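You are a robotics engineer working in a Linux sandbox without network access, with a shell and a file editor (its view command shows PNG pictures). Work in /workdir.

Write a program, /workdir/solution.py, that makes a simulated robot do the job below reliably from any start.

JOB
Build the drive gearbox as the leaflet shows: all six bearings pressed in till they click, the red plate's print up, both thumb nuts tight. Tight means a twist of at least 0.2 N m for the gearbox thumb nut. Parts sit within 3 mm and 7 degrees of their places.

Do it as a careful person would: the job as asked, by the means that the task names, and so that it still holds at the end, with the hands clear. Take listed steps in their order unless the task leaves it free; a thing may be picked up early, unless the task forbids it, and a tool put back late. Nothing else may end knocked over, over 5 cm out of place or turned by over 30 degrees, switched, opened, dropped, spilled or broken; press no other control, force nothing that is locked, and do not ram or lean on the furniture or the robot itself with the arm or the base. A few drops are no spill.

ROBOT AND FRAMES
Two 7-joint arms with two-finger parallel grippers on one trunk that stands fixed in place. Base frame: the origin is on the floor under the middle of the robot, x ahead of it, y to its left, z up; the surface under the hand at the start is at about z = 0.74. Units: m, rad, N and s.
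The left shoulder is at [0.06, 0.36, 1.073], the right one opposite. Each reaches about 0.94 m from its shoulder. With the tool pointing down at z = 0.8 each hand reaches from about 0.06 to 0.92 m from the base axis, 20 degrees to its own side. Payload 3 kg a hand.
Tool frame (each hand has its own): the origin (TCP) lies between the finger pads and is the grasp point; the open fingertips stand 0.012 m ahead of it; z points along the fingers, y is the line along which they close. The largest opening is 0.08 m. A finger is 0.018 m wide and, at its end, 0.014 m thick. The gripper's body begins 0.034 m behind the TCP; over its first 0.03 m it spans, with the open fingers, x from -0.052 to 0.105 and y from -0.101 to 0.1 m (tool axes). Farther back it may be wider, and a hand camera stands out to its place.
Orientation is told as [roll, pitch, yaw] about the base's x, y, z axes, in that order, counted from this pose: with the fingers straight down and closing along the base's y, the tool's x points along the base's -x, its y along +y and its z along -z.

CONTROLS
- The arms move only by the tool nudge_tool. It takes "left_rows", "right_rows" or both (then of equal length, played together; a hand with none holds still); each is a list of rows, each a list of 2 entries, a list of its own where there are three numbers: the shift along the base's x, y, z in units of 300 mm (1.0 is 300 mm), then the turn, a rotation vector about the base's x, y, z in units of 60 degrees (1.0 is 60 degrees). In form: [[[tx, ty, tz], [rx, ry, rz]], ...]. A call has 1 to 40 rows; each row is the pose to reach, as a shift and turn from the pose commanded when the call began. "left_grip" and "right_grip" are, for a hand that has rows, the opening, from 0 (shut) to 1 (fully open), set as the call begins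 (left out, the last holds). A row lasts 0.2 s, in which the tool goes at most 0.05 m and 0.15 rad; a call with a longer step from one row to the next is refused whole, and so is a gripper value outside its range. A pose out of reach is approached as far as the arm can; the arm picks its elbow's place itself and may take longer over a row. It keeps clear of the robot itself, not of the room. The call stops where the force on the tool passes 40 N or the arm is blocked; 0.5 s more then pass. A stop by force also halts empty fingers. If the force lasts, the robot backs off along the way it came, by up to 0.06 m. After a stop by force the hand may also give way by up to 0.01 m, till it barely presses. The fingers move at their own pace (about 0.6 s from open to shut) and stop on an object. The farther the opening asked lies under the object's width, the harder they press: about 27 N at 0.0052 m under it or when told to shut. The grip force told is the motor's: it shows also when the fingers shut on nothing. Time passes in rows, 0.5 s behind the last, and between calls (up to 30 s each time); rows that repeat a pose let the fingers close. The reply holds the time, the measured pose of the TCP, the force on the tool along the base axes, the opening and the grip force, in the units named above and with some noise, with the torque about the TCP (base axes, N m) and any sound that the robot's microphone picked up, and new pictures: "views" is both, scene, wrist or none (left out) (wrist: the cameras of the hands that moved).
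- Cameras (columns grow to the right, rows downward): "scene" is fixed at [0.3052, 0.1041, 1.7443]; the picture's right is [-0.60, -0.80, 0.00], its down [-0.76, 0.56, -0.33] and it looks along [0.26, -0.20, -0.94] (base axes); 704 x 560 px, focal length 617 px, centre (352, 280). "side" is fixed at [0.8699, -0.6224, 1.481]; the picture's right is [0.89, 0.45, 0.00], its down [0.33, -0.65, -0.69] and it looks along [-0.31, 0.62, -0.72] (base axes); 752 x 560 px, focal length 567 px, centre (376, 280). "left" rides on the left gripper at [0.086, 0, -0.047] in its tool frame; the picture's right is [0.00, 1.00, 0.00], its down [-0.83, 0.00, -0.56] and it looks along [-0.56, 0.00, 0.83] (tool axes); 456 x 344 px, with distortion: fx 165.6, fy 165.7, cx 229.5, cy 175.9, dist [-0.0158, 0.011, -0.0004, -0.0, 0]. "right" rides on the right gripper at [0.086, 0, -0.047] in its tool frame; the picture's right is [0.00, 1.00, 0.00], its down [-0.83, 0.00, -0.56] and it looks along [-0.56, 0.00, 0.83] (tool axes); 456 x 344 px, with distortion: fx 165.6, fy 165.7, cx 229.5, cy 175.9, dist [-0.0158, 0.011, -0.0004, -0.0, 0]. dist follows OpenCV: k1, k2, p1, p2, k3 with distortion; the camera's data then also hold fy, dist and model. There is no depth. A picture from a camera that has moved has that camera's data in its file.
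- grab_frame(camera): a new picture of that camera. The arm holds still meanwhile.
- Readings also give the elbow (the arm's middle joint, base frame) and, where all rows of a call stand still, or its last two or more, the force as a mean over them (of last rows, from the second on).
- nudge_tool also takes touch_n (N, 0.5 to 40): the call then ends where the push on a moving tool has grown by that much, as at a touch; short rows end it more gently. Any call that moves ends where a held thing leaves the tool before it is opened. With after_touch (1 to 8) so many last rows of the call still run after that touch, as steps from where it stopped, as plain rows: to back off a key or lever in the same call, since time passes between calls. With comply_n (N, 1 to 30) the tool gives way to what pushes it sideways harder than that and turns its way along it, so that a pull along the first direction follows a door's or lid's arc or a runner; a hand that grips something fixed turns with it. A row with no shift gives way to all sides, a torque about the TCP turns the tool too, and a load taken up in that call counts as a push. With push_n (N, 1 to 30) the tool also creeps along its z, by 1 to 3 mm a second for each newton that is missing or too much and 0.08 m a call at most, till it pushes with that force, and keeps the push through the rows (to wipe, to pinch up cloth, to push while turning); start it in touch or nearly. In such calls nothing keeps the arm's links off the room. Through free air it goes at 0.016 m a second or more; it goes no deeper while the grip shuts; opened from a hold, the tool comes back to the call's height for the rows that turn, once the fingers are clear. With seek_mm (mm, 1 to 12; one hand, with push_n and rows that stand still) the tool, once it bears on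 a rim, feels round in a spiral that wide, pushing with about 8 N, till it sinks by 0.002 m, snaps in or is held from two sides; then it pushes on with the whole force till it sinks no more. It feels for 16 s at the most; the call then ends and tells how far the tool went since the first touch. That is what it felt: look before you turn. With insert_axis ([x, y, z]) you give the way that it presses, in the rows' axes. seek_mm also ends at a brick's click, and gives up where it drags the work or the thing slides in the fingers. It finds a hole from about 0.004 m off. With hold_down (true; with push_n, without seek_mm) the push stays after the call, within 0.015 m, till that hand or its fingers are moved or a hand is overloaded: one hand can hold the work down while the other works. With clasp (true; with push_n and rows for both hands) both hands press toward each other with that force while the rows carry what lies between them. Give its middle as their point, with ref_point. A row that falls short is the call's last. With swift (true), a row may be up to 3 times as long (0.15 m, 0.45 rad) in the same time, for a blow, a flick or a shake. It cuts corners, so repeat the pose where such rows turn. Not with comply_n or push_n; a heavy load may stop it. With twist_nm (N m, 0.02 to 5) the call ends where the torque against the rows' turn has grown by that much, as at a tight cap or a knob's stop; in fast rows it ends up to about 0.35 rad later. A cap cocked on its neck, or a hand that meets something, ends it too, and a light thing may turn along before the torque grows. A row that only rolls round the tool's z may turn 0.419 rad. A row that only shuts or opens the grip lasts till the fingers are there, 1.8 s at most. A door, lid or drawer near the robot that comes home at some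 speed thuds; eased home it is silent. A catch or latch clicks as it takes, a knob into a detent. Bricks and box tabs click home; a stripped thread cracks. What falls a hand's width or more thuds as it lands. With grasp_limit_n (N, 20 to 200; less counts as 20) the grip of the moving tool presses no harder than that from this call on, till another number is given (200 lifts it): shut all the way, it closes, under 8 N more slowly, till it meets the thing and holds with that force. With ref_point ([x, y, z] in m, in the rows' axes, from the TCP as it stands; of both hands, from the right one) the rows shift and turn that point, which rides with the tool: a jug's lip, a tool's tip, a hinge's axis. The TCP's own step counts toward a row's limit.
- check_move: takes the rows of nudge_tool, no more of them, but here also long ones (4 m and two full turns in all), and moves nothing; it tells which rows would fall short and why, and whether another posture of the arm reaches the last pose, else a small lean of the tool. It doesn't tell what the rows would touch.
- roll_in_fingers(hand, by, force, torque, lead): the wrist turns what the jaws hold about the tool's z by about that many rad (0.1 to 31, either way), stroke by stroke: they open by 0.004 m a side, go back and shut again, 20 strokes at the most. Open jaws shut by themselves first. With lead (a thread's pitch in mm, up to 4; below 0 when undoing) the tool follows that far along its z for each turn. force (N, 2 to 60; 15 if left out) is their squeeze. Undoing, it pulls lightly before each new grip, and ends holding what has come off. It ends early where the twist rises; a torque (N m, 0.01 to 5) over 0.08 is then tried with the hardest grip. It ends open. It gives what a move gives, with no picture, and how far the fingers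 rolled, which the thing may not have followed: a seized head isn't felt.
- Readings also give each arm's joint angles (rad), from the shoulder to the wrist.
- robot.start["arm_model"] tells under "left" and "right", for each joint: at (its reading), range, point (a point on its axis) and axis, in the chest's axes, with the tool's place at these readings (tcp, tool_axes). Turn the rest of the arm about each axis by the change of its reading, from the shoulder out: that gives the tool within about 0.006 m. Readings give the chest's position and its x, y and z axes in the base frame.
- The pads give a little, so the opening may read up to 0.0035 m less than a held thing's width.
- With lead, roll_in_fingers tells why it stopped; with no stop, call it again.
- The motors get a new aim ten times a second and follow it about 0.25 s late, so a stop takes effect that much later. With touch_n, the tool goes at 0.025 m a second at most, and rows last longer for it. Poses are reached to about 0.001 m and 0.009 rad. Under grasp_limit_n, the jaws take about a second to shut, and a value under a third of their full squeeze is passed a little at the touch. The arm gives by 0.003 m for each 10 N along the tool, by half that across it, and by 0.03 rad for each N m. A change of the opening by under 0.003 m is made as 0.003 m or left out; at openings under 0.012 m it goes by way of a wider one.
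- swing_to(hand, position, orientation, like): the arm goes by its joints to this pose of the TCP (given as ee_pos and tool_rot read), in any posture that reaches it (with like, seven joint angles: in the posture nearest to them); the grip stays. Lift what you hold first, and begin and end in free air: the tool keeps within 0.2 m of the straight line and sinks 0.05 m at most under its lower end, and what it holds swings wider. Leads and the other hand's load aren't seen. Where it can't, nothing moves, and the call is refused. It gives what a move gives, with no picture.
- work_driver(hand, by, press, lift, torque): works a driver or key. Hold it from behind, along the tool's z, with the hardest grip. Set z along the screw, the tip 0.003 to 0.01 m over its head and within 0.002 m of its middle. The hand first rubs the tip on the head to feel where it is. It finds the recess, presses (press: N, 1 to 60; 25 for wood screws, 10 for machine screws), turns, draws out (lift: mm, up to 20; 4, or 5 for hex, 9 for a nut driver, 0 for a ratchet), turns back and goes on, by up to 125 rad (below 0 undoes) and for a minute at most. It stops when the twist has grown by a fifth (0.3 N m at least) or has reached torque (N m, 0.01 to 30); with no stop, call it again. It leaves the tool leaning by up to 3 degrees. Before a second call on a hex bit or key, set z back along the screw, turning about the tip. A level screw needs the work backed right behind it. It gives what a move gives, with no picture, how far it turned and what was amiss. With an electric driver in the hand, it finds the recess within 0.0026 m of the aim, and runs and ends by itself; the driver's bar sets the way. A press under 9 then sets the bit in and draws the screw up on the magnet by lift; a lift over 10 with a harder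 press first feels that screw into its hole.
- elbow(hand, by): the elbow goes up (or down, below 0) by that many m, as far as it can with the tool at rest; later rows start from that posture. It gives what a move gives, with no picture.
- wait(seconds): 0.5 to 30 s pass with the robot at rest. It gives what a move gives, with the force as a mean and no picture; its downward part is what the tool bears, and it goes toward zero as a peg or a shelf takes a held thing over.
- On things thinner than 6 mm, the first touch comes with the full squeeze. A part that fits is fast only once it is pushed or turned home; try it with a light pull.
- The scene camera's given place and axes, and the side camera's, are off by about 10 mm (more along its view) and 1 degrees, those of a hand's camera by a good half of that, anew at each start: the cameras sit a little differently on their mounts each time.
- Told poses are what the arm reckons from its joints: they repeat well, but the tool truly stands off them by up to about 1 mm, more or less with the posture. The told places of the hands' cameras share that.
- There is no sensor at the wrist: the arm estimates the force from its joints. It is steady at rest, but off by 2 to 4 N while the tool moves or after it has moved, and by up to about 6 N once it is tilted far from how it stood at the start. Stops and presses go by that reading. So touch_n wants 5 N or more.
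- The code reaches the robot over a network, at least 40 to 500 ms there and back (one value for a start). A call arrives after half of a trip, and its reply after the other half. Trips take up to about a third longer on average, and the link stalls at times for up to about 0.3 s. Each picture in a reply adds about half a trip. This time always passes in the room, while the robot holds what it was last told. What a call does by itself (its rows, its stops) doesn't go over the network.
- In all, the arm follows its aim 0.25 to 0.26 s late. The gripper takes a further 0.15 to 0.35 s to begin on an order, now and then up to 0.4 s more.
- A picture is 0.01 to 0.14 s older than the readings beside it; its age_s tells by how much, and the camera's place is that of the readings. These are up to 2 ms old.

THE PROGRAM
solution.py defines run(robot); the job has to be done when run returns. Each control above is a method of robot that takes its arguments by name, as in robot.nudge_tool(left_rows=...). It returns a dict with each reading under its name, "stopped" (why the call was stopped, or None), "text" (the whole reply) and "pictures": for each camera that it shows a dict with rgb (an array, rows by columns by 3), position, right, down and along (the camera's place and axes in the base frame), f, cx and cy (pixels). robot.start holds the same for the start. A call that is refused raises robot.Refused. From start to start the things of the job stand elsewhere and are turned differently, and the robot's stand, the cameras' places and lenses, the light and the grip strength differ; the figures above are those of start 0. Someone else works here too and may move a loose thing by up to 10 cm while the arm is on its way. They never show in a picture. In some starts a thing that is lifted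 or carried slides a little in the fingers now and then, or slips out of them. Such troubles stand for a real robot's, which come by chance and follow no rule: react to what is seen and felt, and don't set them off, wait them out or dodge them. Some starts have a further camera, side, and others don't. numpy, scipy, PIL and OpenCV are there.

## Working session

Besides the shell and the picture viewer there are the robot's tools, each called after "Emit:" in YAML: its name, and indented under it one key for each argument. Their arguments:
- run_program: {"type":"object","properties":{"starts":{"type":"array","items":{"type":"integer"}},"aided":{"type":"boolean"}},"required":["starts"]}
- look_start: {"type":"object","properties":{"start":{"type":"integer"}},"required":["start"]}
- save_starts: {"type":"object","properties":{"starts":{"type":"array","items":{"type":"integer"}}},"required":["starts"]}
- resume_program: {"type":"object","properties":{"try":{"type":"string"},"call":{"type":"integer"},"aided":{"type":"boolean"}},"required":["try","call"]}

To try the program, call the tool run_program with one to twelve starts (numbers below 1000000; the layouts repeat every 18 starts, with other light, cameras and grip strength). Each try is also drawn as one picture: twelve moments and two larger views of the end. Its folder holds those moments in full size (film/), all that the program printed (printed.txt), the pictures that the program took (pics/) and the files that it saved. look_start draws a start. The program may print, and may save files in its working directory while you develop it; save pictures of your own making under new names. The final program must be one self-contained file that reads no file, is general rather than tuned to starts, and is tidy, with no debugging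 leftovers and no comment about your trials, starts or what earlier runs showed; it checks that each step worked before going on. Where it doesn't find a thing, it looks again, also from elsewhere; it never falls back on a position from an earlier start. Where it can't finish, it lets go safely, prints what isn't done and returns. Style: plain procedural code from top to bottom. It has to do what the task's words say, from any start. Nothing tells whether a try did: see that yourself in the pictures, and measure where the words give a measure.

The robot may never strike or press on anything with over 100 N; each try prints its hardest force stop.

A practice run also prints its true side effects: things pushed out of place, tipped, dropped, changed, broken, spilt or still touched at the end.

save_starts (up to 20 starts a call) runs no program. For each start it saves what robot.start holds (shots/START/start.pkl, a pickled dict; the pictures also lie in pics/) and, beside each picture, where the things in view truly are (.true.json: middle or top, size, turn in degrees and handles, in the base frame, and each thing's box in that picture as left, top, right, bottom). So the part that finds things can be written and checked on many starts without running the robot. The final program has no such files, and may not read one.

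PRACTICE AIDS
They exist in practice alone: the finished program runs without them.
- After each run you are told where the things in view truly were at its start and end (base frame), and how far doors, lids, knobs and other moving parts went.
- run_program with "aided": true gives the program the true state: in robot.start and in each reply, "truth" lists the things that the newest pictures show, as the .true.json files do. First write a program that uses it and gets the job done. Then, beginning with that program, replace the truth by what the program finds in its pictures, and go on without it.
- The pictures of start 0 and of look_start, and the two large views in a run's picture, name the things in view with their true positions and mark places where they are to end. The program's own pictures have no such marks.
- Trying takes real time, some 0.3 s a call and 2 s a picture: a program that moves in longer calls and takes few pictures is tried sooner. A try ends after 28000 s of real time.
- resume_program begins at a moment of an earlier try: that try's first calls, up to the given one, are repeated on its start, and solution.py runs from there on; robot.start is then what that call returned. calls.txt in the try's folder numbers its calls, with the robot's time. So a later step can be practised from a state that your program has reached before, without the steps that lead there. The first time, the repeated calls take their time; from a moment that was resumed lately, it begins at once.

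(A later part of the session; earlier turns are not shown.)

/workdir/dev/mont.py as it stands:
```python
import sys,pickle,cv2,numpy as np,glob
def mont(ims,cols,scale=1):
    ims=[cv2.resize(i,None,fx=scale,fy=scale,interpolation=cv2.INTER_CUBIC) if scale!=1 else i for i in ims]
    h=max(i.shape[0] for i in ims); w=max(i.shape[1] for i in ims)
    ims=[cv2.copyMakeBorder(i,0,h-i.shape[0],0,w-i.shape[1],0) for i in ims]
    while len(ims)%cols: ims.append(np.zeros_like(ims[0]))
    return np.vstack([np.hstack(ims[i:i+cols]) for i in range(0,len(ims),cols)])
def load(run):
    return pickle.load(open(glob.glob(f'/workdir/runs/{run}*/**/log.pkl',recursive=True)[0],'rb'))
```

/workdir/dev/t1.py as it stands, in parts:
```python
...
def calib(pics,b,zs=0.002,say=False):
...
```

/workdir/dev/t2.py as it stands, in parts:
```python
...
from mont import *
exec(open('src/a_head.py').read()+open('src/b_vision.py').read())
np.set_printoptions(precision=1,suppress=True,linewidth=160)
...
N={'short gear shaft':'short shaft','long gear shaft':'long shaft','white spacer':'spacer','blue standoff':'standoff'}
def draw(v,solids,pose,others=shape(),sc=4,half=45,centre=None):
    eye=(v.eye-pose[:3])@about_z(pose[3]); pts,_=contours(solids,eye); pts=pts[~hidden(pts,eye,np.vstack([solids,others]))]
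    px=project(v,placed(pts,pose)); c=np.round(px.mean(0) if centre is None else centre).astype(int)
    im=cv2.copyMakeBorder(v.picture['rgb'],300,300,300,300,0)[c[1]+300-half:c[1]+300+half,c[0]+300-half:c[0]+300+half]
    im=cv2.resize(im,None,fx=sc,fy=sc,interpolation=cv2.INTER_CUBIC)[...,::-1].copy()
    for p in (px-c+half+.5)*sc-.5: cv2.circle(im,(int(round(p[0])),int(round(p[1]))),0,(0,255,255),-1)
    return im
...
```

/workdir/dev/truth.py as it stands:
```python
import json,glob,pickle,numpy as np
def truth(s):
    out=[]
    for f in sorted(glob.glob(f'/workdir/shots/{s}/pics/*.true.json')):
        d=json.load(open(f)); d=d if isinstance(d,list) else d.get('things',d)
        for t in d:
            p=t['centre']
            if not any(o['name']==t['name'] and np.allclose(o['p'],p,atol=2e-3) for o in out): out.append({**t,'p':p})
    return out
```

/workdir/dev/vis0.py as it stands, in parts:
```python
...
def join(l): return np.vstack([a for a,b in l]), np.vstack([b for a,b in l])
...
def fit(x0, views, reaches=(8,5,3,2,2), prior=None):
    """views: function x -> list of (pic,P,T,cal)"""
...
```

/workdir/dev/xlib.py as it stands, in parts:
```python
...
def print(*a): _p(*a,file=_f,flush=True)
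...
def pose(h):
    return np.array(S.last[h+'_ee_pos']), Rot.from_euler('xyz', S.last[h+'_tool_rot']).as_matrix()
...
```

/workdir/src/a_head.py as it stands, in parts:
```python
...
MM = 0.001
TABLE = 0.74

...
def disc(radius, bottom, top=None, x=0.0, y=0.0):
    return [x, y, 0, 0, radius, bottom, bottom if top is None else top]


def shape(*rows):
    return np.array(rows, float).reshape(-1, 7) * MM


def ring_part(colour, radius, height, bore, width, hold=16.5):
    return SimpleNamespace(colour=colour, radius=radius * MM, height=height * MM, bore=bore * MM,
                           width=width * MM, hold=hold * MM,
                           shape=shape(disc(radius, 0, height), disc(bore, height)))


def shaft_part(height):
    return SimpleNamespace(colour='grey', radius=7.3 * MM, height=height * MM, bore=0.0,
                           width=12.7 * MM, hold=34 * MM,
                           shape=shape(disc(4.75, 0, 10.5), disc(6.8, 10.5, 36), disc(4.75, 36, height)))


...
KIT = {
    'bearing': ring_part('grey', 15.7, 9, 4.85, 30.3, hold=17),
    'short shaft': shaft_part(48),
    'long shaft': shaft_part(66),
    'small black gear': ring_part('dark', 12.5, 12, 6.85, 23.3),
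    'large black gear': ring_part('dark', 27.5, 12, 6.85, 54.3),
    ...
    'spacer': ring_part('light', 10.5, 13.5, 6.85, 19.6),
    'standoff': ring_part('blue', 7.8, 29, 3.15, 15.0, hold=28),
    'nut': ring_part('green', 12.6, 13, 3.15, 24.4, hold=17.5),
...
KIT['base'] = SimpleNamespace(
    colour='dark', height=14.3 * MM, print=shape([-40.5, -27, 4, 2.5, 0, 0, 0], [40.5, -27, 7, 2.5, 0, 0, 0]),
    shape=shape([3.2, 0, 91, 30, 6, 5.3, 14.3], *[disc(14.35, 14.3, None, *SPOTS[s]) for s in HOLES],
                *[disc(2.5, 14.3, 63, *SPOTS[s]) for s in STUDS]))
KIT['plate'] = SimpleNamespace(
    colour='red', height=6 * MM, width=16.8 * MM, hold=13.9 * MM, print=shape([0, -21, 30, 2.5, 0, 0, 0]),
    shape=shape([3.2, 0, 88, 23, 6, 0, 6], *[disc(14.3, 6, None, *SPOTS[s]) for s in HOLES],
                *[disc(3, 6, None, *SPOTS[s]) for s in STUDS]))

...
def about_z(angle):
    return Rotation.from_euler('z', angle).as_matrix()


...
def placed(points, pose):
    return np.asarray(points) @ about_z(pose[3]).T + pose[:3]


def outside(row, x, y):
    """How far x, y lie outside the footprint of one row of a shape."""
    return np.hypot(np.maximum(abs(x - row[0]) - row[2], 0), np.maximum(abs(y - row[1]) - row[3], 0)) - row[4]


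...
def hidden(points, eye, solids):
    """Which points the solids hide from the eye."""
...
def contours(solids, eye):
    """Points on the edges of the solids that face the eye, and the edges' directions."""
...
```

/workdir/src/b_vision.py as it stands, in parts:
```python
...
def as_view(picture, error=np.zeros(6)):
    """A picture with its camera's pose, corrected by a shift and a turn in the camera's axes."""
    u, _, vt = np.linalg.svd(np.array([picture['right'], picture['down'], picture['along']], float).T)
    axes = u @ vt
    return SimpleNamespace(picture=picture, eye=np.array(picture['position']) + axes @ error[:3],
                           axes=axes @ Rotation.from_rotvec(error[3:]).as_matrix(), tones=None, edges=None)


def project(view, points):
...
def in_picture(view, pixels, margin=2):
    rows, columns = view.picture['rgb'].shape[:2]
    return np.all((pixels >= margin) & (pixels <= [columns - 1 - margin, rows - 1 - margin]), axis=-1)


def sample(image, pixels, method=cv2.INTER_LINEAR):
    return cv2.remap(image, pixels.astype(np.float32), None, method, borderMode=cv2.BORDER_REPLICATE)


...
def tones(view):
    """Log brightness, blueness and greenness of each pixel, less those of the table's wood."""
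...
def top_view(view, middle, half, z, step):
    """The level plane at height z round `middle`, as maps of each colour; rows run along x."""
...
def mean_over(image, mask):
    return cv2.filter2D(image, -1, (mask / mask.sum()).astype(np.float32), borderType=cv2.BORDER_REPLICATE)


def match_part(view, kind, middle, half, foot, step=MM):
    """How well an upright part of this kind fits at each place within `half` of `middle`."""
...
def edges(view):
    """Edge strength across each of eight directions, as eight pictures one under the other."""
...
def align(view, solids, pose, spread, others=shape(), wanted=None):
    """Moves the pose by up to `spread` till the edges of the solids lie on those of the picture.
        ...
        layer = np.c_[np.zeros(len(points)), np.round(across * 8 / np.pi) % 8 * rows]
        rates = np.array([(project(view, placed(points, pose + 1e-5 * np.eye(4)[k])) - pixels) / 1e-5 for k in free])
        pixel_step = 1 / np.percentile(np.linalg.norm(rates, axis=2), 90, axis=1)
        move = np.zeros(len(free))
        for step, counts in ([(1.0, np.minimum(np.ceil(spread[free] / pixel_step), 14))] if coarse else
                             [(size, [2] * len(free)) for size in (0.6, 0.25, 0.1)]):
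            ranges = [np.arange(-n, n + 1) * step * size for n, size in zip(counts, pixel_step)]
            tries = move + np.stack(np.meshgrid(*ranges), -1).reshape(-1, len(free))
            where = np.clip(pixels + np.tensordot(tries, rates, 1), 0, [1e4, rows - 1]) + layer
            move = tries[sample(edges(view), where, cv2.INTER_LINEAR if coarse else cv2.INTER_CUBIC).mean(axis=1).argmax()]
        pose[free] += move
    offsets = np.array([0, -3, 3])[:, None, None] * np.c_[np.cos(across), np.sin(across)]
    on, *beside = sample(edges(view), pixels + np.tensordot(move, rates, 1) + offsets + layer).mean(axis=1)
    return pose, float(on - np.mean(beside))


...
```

View /workdir/v/t2.png

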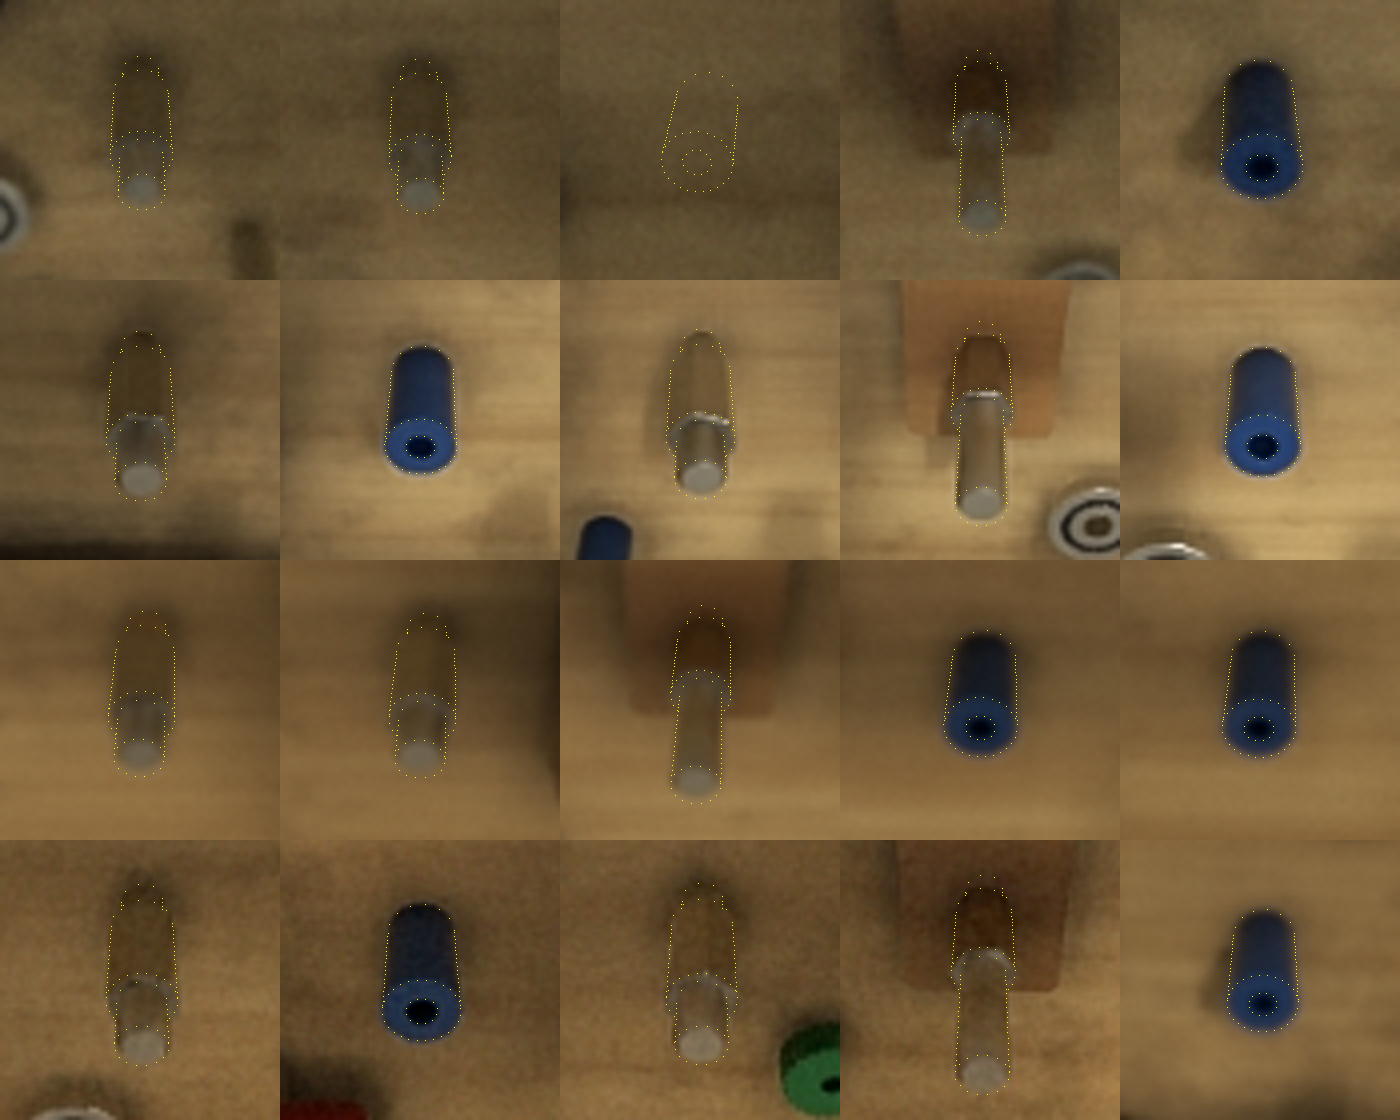

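```bash
cd /workdir; python - <<'EOF'
import re
s=open('src/b_vision.py').read()
old=s[s.index("            where = np.clip(pixels + np.tensordot(tries"):s.index("        pose[free] += move")]
new='''            method = cv2.INTER_LINEAR if coarse else cv2.INTER_CUBIC
            scores = [sample(edges(view), np.clip(pixels + np.tensordot(some, rates, 1), 0, [1e4, rows - 1]) + layer,
                             method).mean(axis=1) for some in np.array_split(tries, 1 + len(tries) // 2000)]
            move = tries[np.concatenate(scores).argmax()]
'''
s=s.replace(old,new)
s=s.rstrip('\n')+'''


def find_slab(view, kind, guess, within, colours=(), wanted=None):
    """The pose of the base or the plate near the guess, and its score."""
    slab, step = KIT[kind], 2.5 * MM
    outline, margin = slab.shape[0], int(0.115 / step)
    maps = top_view(view, guess, [within + margin * step] * 2, guess[2] + slab.height, step)
    image = np.max([maps[colour] for colour in (slab.colour, *colours)], axis=0)
    x, y = np.mgrid[-margin:margin + 1, -margin:margin + 1] * step
    best, middle, yaw = -np.inf, None, None
    for angle in np.radians(np.arange(0, 180, 3)):
        u, v = x * np.cos(angle) + y * np.sin(angle), y * np.cos(angle) - x * np.sin(angle)
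        off = outside(outline, u + outline[0], v)
        face = (off < -2 * MM) & ((abs(u) > 60 * MM) | (abs(v) > 16 * MM))
        score = mean_over(image, face) - mean_over(image, (off > 4 * MM) & (off < 11 * MM))
        score = score[margin:-margin, margin:-margin]
        i, j = np.unravel_index(score.argmax(), score.shape)
        if score[i, j] > best:
            best, middle, yaw = float(score[i, j]), [maps['x'][i + margin], maps['y'][j + margin], guess[2]], angle
    fits = [align(view, slab.shape, [*placed([-outline[0], 0, 0], [*middle, turn]), turn],
                  [7 * MM, 7 * MM, 0, 0.06], wanted=wanted) for turn in (yaw, yaw - np.pi)]
    return max(fits, key=lambda fit: fit[1])[0], best
'''
open('src/b_vision.py','w').write(s)
EOF
cat > dev/t4.py <<'EOF'
import sys,time; sys.path.insert(0,'/workdir/dev')
from t2 import *
import t1
cal={}
for s in (9,19,22,30):
    L=load('013_start%d'%s)
    for h in ('left','right'):
        C=[l for l in L if l['cam']==h and l['tag']=='cal'][:7]
        cal[s,h]=t1.calib([l['pic'] for l in C],C[0]['at'],0.00001)[0]
pickle.dump(cal,open('dev/cal013.pkl','wb'))
ims=[]
for s in (9,19,22,30):
    L=load('013_start%d'%s)
    for l in L:
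        k={'gearbox base':'base','front plate':'plate'}.get(l['tag'])
        if not k: continue
        v=as_view(l['pic'],cal[s,l['cam']][:6]); t=time.time()
        q,sc=find_slab(v,k,np.r_[l['at'][:2],0.74 if k=='base' else 0.754],0.03,wanted=lambda p:p[:,1]<225)
        q2,c=align(v,KIT[k].shape,q,[1e-3,1e-3,2e-3,0.01],wanted=lambda p:p[:,1]<225)
        tr=[t for t in L[0]['truth'] if t['name']==l['tag']][0]
        print(s,k,(placed([.0032,0,0],q)[:2]-l['at'][:2])*1000,np.degrees(q[3]).round(1),tr['yaw'],round(sc,2),(q2-q)*1000,round(c,3),round(time.time()-t,1))
        ims.append(draw(v,KIT[k].shape,q2,sc=2,half=160))
cv2.imwrite('v/t4.png',mont(ims,3))
EOF
python dev/t4.py
```

```text
9 base [ 2.33 -0.15] -3.4 -3.0 0.96 [ 0.    0.   -0.33  0.  ] 0.297 0.9
9 plate [ 1.84 -0.37] -81.3 -81.0 0.93 [ 0.08  0.   -0.1   0.  ] 0.252 0.5
19 base [-1.72 -1.58] -90.1 -90.0 0.98 [ 0.5   0.19 -1.24 -1.01] 0.331 0.6
19 plate [-2.17 -0.86] -92.1 -92.0 0.93 [ 0.78 -0.1  -0.88  0.  ] 0.293 0.3
22 base [1.01 0.83] -8.5 -9.0 0.95 [ 0.2   0.   -0.96  0.97] 0.254 0.9
22 plate [1.28 1.08] -98.7 -99.0 0.92 [-0.08  0.    0.12 -1.07] 0.263 0.4
30 base [1.59 0.8 ] 88.7 88.0 0.97 [ 0.33 -0.07 -0.84  0.92] 0.277 0.6
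30 plate [ 0.12 -0.24] -86.7 -87.0 0.91 [ 0.28  0.   -0.32  0.  ] 0.245 0.4
```

View /workdir/v/t4.png

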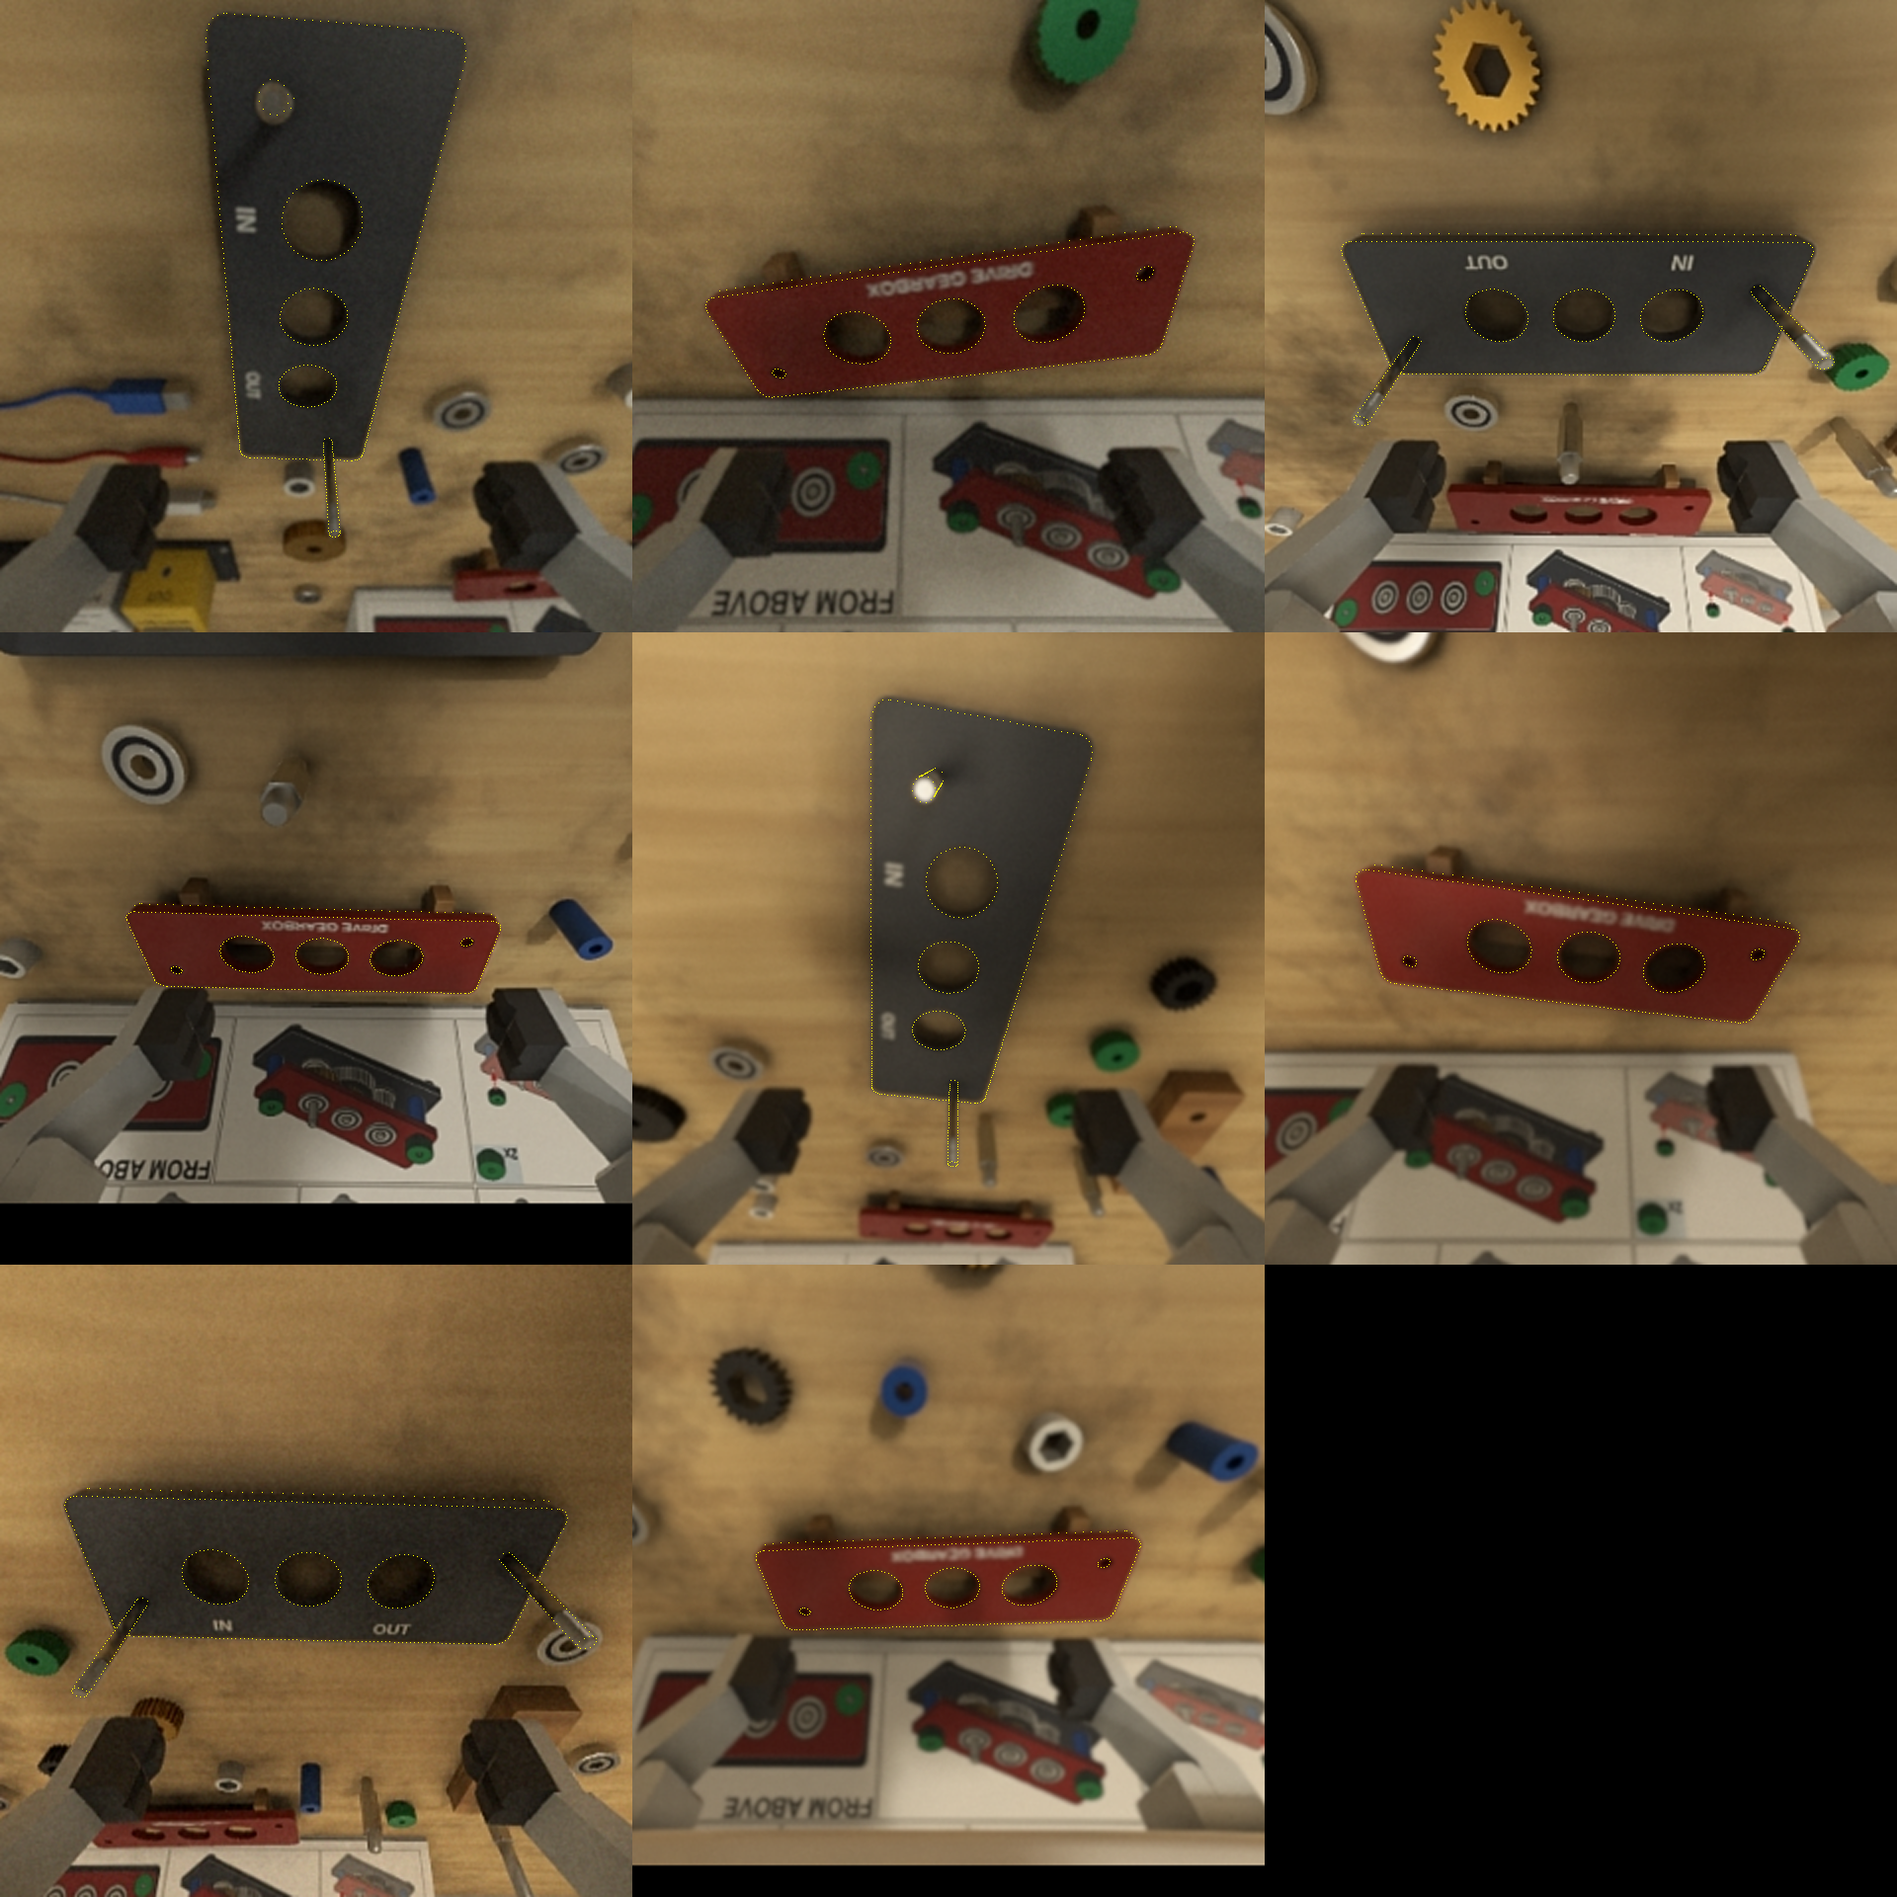

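```bash
cd /workdir; cat > dev/t5.py <<'EOF'
import sys,time; sys.path.insert(0,'/workdir/dev')
from t2 import *
np.set_printoptions(precision=2)
W=lambda p:p[:,1]<225
def score(v,solids,pose,fixed=None):
    eye=(v.eye-pose[:3])@about_z(pose[3]); pts,tg=contours(solids,eye)
    px=project(v,placed(pts,pose)); keep=in_picture(v,px,6)&~hidden(pts,eye,solids)&W(px)
    al=project(v,placed(pts+1e-4*tg,pose))-px; ac=np.arctan2(al[:,0],-al[:,1])
    lay=np.c_[np.zeros(len(px)),np.round(ac*8/np.pi)%8*344]
    return sample(edges(v),(px+lay)[keep][None],cv2.INTER_CUBIC).mean()
def mk(k,d):
    H=[(-40.5,0),(0,0),(40.5,0)]; S=[(d['s1'],-d['sy']),(d['s2'],d['sy'])]
    if k=='base': return shape([d['ox'],0,d['L']-d['r'],d['W']-d['r'],d['r'],14.3-d['th'],14.3],*[disc(d['hr'],14.3,None,*h) for h in H],*[disc(d['sr'],14.3,d['sz'],*s) for s in S])
    return shape([d['ox'],0,d['L']-d['r'],d['W']-d['r'],d['r'],6-d['th'],6],*[disc(d['hr'],6,None,*h) for h in H],*[disc(d['sr'],6,None,*s) for s in S])
for k,d in (('base',dict(ox=3.2,L=97,W=36,r=6,th=9,hr=14.35,s1=-75.8,s2=82.2,sy=14,sr=2.5,sz=63)),('plate',dict(ox=3.2,L=94,W=29,r=6,th=6,hr=14.3,s1=-75.8,s2=82.2,sy=14,sr=3))):
    V=[]
    for s in (9,19,22,30):
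      for l in load('013_start%d'%s):
        if {'gearbox base':'base','front plate':'plate'}.get(l['tag'])==k:
            v=as_view(l['pic'],cal[s,l['cam']][:6]); V.append([v,find_slab(v,k,np.r_[l['at'][:2],0.74 if k=='base' else 0.754],0.03,wanted=W)[0]])
    for it in range(5):
        for e in V: e[1]=align(e[0],mk(k,d),e[1],[1e-3,1e-3,1e-3,.01],wanted=W)[0]
        for n in d:
            c=d[n]+np.arange(-6,7)*(0.1 if n not in('th','r','sz') else 0.3)
            sc=[sum(score(v,mk(k,{**d,n:x}),q) for v,q in V) for x in c]; d[n]=round(c[np.argmax(sc)],2)
    print(k,d,[round(q[2]*1000,2) for v,q in V])
EOF
python dev/t5.py
```

```text
base {'ox': np.float64(2.3), 'L': np.float64(97.0), 'W': np.float64(35.9), 'r': np.float64(6.3), 'th': np.float64(7.8), 'hr': np.float64(14.35), 's1': np.float64(-75.5), 's2': np.float64(82.2), 'sy': np.float64(14.0), 'sr': np.float64(2.5), 'sz': np.float64(64.2)} [np.float64(739.34), np.float64(738.84), np.float64(738.74), np.float64(739.25)]
plate {'ox': np.float64(3.2), 'L': np.float64(93.8), 'W': np.float64(29.0), 'r': np.float64(6.0), 'th': np.float64(5.7), 'hr': np.float64(14.1), 's1': np.float64(-76.2), 's2': np.float64(82.5), 'sy': np.float64(13.8), 'sr': np.float64(2.8)} [np.float64(754.1), np.float64(753.36), np.float64(754.24), np.float64(753.94)]
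```

```bash
cd /workdir; sed -i 's/shape(\[3.2, 0, 91, 30, 6, 5.3, 14.3\], \*\[disc(14.35, 14.3, None/shape([2.3, 0, 91, 30, 6, 6, 14], *[disc(14.35, 14, None/; s/disc(2.5, 14.3, 63,/disc(2.5, 14, 63.3,/; s/height=14.3 \* MM, print=shape(\[-40.5, -27, 4, 2.5, 0, 0, 0\], \[40.5, -27, 7, 2.5, 0, 0, 0\]),/height=14 * MM,/; s/, print=shape(\[0, -21, 30, 2.5, 0, 0, 0\]),/,/; s/disc(14.3, 6, None/disc(14.2, 6, None/; s/disc(3, 6, None/disc(2.85, 6, None/' src/a_head.py; sed -n 48,62p src/a_head.py
cat > dev/t6.py <<'EOF'
import sys,time; sys.path.insert(0,'/workdir/dev')
from t2 import *
W=lambda p:p[:,1]<225
ims=[]
for s in (9,19,22,30):
  for l in load('013_start%d'%s):
    if l['tag']=='gearbox base':
        v=as_view(l['pic'],cal[s,l['cam']][:6]); q=find_slab(v,'base',np.r_[l['at'][:2],0.74],0.03,wanted=W)[0]
        q=align(v,KIT['base'].shape,q,[1e-3,1e-3,1e-3,.01],wanted=W)[0]
        for r in KIT['base'].shape[-2:]:
            ims.append(draw(v,r[None],q,sc=8,half=22,centre=project(v,placed([r[0],r[1],r[6]-.005],q))))
cv2.imwrite('v/t6.png',mont(ims,4))
EOF
python dev/t6.py
```

```text
    'nut': ring_part('green', 12.6, 13, 3.15, 24.4, hold=17.5),
}
KIT['bearing'].shape = shape(disc(14.25, 0, 7), disc(15.7, 7, 9), disc(11.7, 9), disc(9.2, 9), disc(4.85, 9))

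# The frames of the base and of the plate lie in the middle hole, with x toward OUT.
SPOTS = {'IN': (-40.5, 0), 'MID': (0, 0), 'OUT': (40.5, 0), 'IN stud': (-75.8, -14), 'OUT stud': (82.2, 14)}
HOLES, STUDS = ('IN', 'MID', 'OUT'), ('IN stud', 'OUT stud')
KIT['base'] = SimpleNamespace(
    colour='dark', height=14 * MM,
    shape=shape([2.3, 0, 91, 30, 6, 6, 14], *[disc(14.35, 14, None, *SPOTS[s]) for s in HOLES],
                *[disc(2.5, 14, 63.3, *SPOTS[s]) for s in STUDS]))
KIT['plate'] = SimpleNamespace(
    colour='red', height=6 * MM, width=16.8 * MM, hold=13.9 * MM,
    shape=shape([3.2, 0, 88, 23, 6, 0, 6], *[disc(14.2, 6, None, *SPOTS[s]) for s in HOLES],
                *[disc(2.85, 6, None, *SPOTS[s]) for s in STUDS]))
```

View /workdir/v/t6.png

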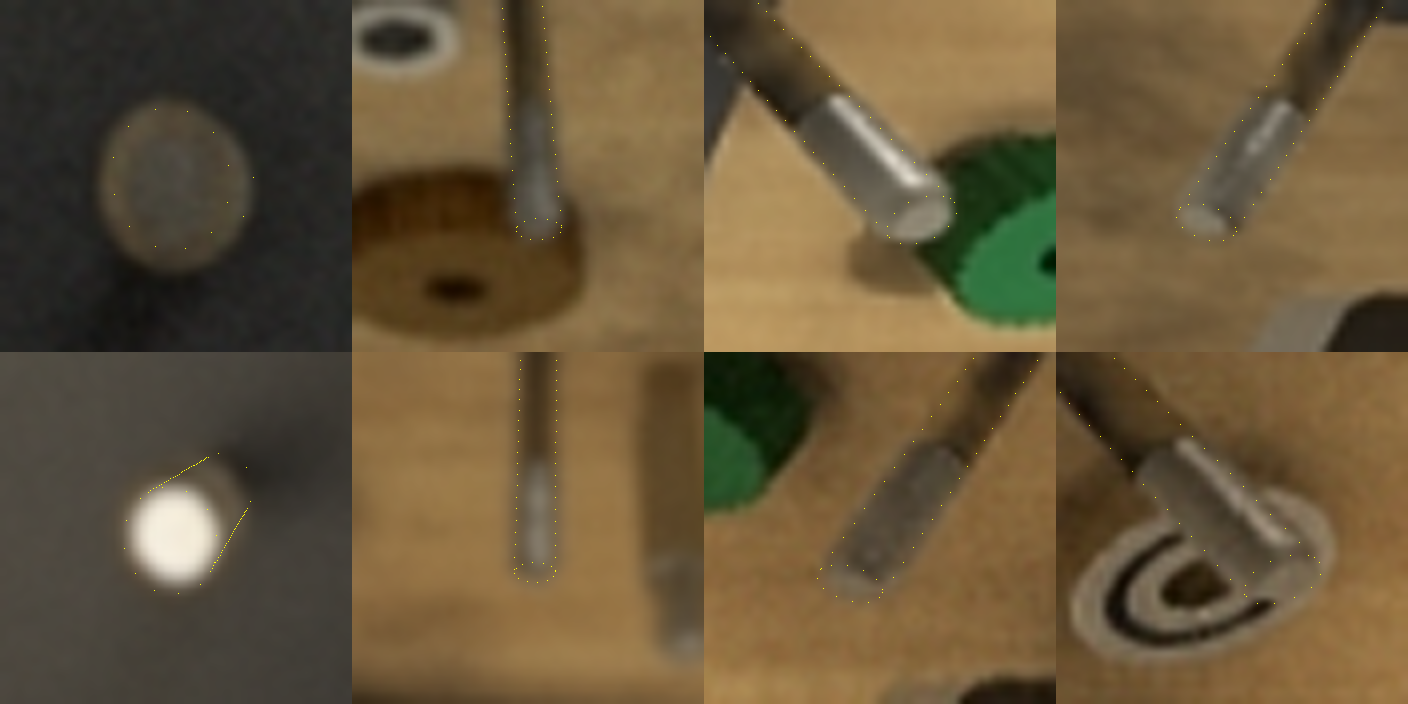

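```bash
cd /workdir; python - <<'EOF'
s=open('src/a_head.py').read()
s=s.replace("disc(2.5, 14, 63.3,","disc(2.6, 14, 63.3,")
s=s.replace("disc(4.75, 36, height)))","disc(4.75, 36, height - 0.6),\n                                       disc(4.2, height)))")
s=s.replace("'standoff': ring_part('blue', 7.8, 29,","'standoff': ring_part('blue', 7.8, 29.4,")
open('src/a_head.py','w').write(s)
EOF
cat > src/c_survey.py <<'EOF'


def scan(view, kinds, middle, half):
    """The places in a picture that look like upright parts, the likeliest first."""
    found, tile = [], 0.08
    for x in middle[0] + np.arange(tile - half[0], half[0], 2 * tile):
        for y in middle[1] + np.arange(tile - half[1], half[1], 2 * tile):
            for kind in kinds:
                foot = RACK if kind == 'long shaft' else TABLE
                score, xs, ys = match_part(view, kind, (x, y), tile + 3 * MM, foot, 1.25 * MM)
                peaks = (score == cv2.dilate(score, np.ones((11, 11)))) & (score > 0.15)
                found += [SimpleNamespace(kind=kind, pose=np.array([xs[i], ys[j], foot, 0]), score=score[i, j])
                          for i, j in np.argwhere(peaks[1:-1, 1:-1]) + 1]
    return sorted(found, key=lambda part: -part.score)
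EOF
sed -i 's/^TABLE = 0.74$/TABLE = 0.74\nRACK = 0.747   # where the foot of the long shaft stands/' src/a_head.py
cat > dev/t7.py <<'EOF'
import sys,time; sys.path.insert(0,'/workdir/dev')
from t2 import *
from truth import truth
exec(open('src/c_survey.py').read())
kinds=[k for k in KIT if k not in('base','plate')]
N['gearbox bearing']='bearing'
for s in (9,19,22,30):
    l=load('013_start%d'%s)[0]; v=as_view(l['pic']); t=time.time()
    F=scan(v,kinds,(0.62,0.02),(0.32,0.48)); print(s,len(F),round(time.time()-t,1))
    acc=[]
    for f in F:
        if all(np.linalg.norm(f.pose[:2]-a.pose[:2])>KIT[f.kind].radius+KIT[a.kind].radius-0.002 for a in acc): acc.append(f)
    for k in kinds:
        T=[t['centre'][:2] for t in l['truth'] if N.get(t['name'],t['name'])==k]
        print('  ',k.ljust(18),' '.join('%.2f%s'%(a.score,'*' if any(np.linalg.norm(a.pose[:2]-t)<0.025 for t in T) else '') for a in [a for a in acc if a.kind==k][:9]))
EOF
python dev/t7.py
```

```text
9 438 4.1
   bearing            0.98* 0.97 0.97* 0.97 0.92* 0.78
   short shaft        0.76* 0.65* 0.60 0.59 0.55 0.53 0.52 0.52 0.51
   long shaft         0.60 0.56 0.43 0.43 0.42 0.42 0.42 0.42 0.41
   small black gear   0.82* 0.44 0.37 0.31 0.30 0.23
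   large black gear   0.86*
   small bronze gear  0.99* 0.35
   large bronze gear  1.00*
   spacer             0.97* 0.97* 0.73 0.59 0.55 0.51 0.48 0.47 0.46
   standoff           0.79* 0.76* 0.46 0.43
   nut                0.98 0.98
19 354 3.8
   bearing            1.00* 1.00 1.00 0.99* 0.98* 0.98
   short shaft        0.87* 0.69* 0.67 0.61 0.60 0.52 0.50 0.49 0.48
   long shaft         0.58* 0.58 0.55 0.50 0.44 0.43 0.39 0.34 0.33
   small black gear   0.95* 0.50 0.50 0.45 0.41 0.40 0.39 0.38 0.36
   large black gear   0.99* 0.50
   small bronze gear  0.99* 0.34 0.25
   large bronze gear  1.00*
   spacer             1.00* 1.00* 0.76 0.55 0.54 0.43 0.42 0.42 0.41
   standoff           0.94* 0.94* 0.60 0.56
   nut                1.00 1.00
22 391 3.2
   bearing            0.99* 0.98 0.96 0.81 0.74* 0.70*
   short shaft        0.90* 0.72 0.72 0.60 0.56 0.55 0.53 0.46 0.45
   long shaft         0.93 0.65 0.58 0.57 0.56 0.54 0.47 0.44 0.41
   small black gear   0.61* 0.44 0.44 0.33 0.33 0.32 0.31 0.30
   large black gear   0.87*
   small bronze gear  0.75* 0.29
   large bronze gear  0.42
   spacer             0.99* 0.98* 0.61 0.52 0.50 0.47 0.42 0.34 0.31
   standoff           0.92* 0.91* 0.64 0.45
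   nut                0.96 0.95
30 345 3.5
   bearing            0.99* 0.99 0.99 0.99* 0.97* 0.97
   short shaft        0.58 0.58 0.57 0.55 0.52* 0.51 0.51* 0.48 0.48
   long shaft         0.56 0.56 0.53 0.52 0.52 0.49 0.48 0.47* 0.44
   small black gear   0.99* 0.49 0.48 0.39 0.39 0.39 0.34
   large black gear   1.00*
   small bronze gear  1.00* 0.36
   large bronze gear  1.00*
   spacer             1.00* 0.99* 0.72 0.56 0.54 0.47 0.44 0.43 0.40
   standoff           0.89* 0.86* 0.49 0.49
   nut                1.00 0.98
```

```bash
cd /workdir; cat > dev/t8.py <<'EOF'
import sys,time; sys.path.insert(0,'/workdir/dev')
from t2 import *
ims=[]
for s in (9,22,30):
    l=load('013_start%d'%s)[0]; v=as_view(l['pic'])
    m=top_view(v,(0.65,0.02),(0.42,0.6),TABLE,0.002)
    px=project(v,np.stack(np.broadcast_arrays(m['x'][:,None],m['y'][None,:],TABLE),-1))
    rgb=sample(v.picture['rgb'],px)*m['seen'][...,None]
    T=sample(tones(v),px)
    c=np.dstack([m['thing'],m['bronze'],np.clip(-T[...,1]*4,0,1)])*255
    ims+= [rgb[::-1,::-1,::-1].astype(np.uint8),c[::-1,::-1].astype(np.uint8)]
cv2.imwrite('v/t8.png',mont(ims,2,1.4))
EOF
python dev/t8.py
```

```text
(no output)
```

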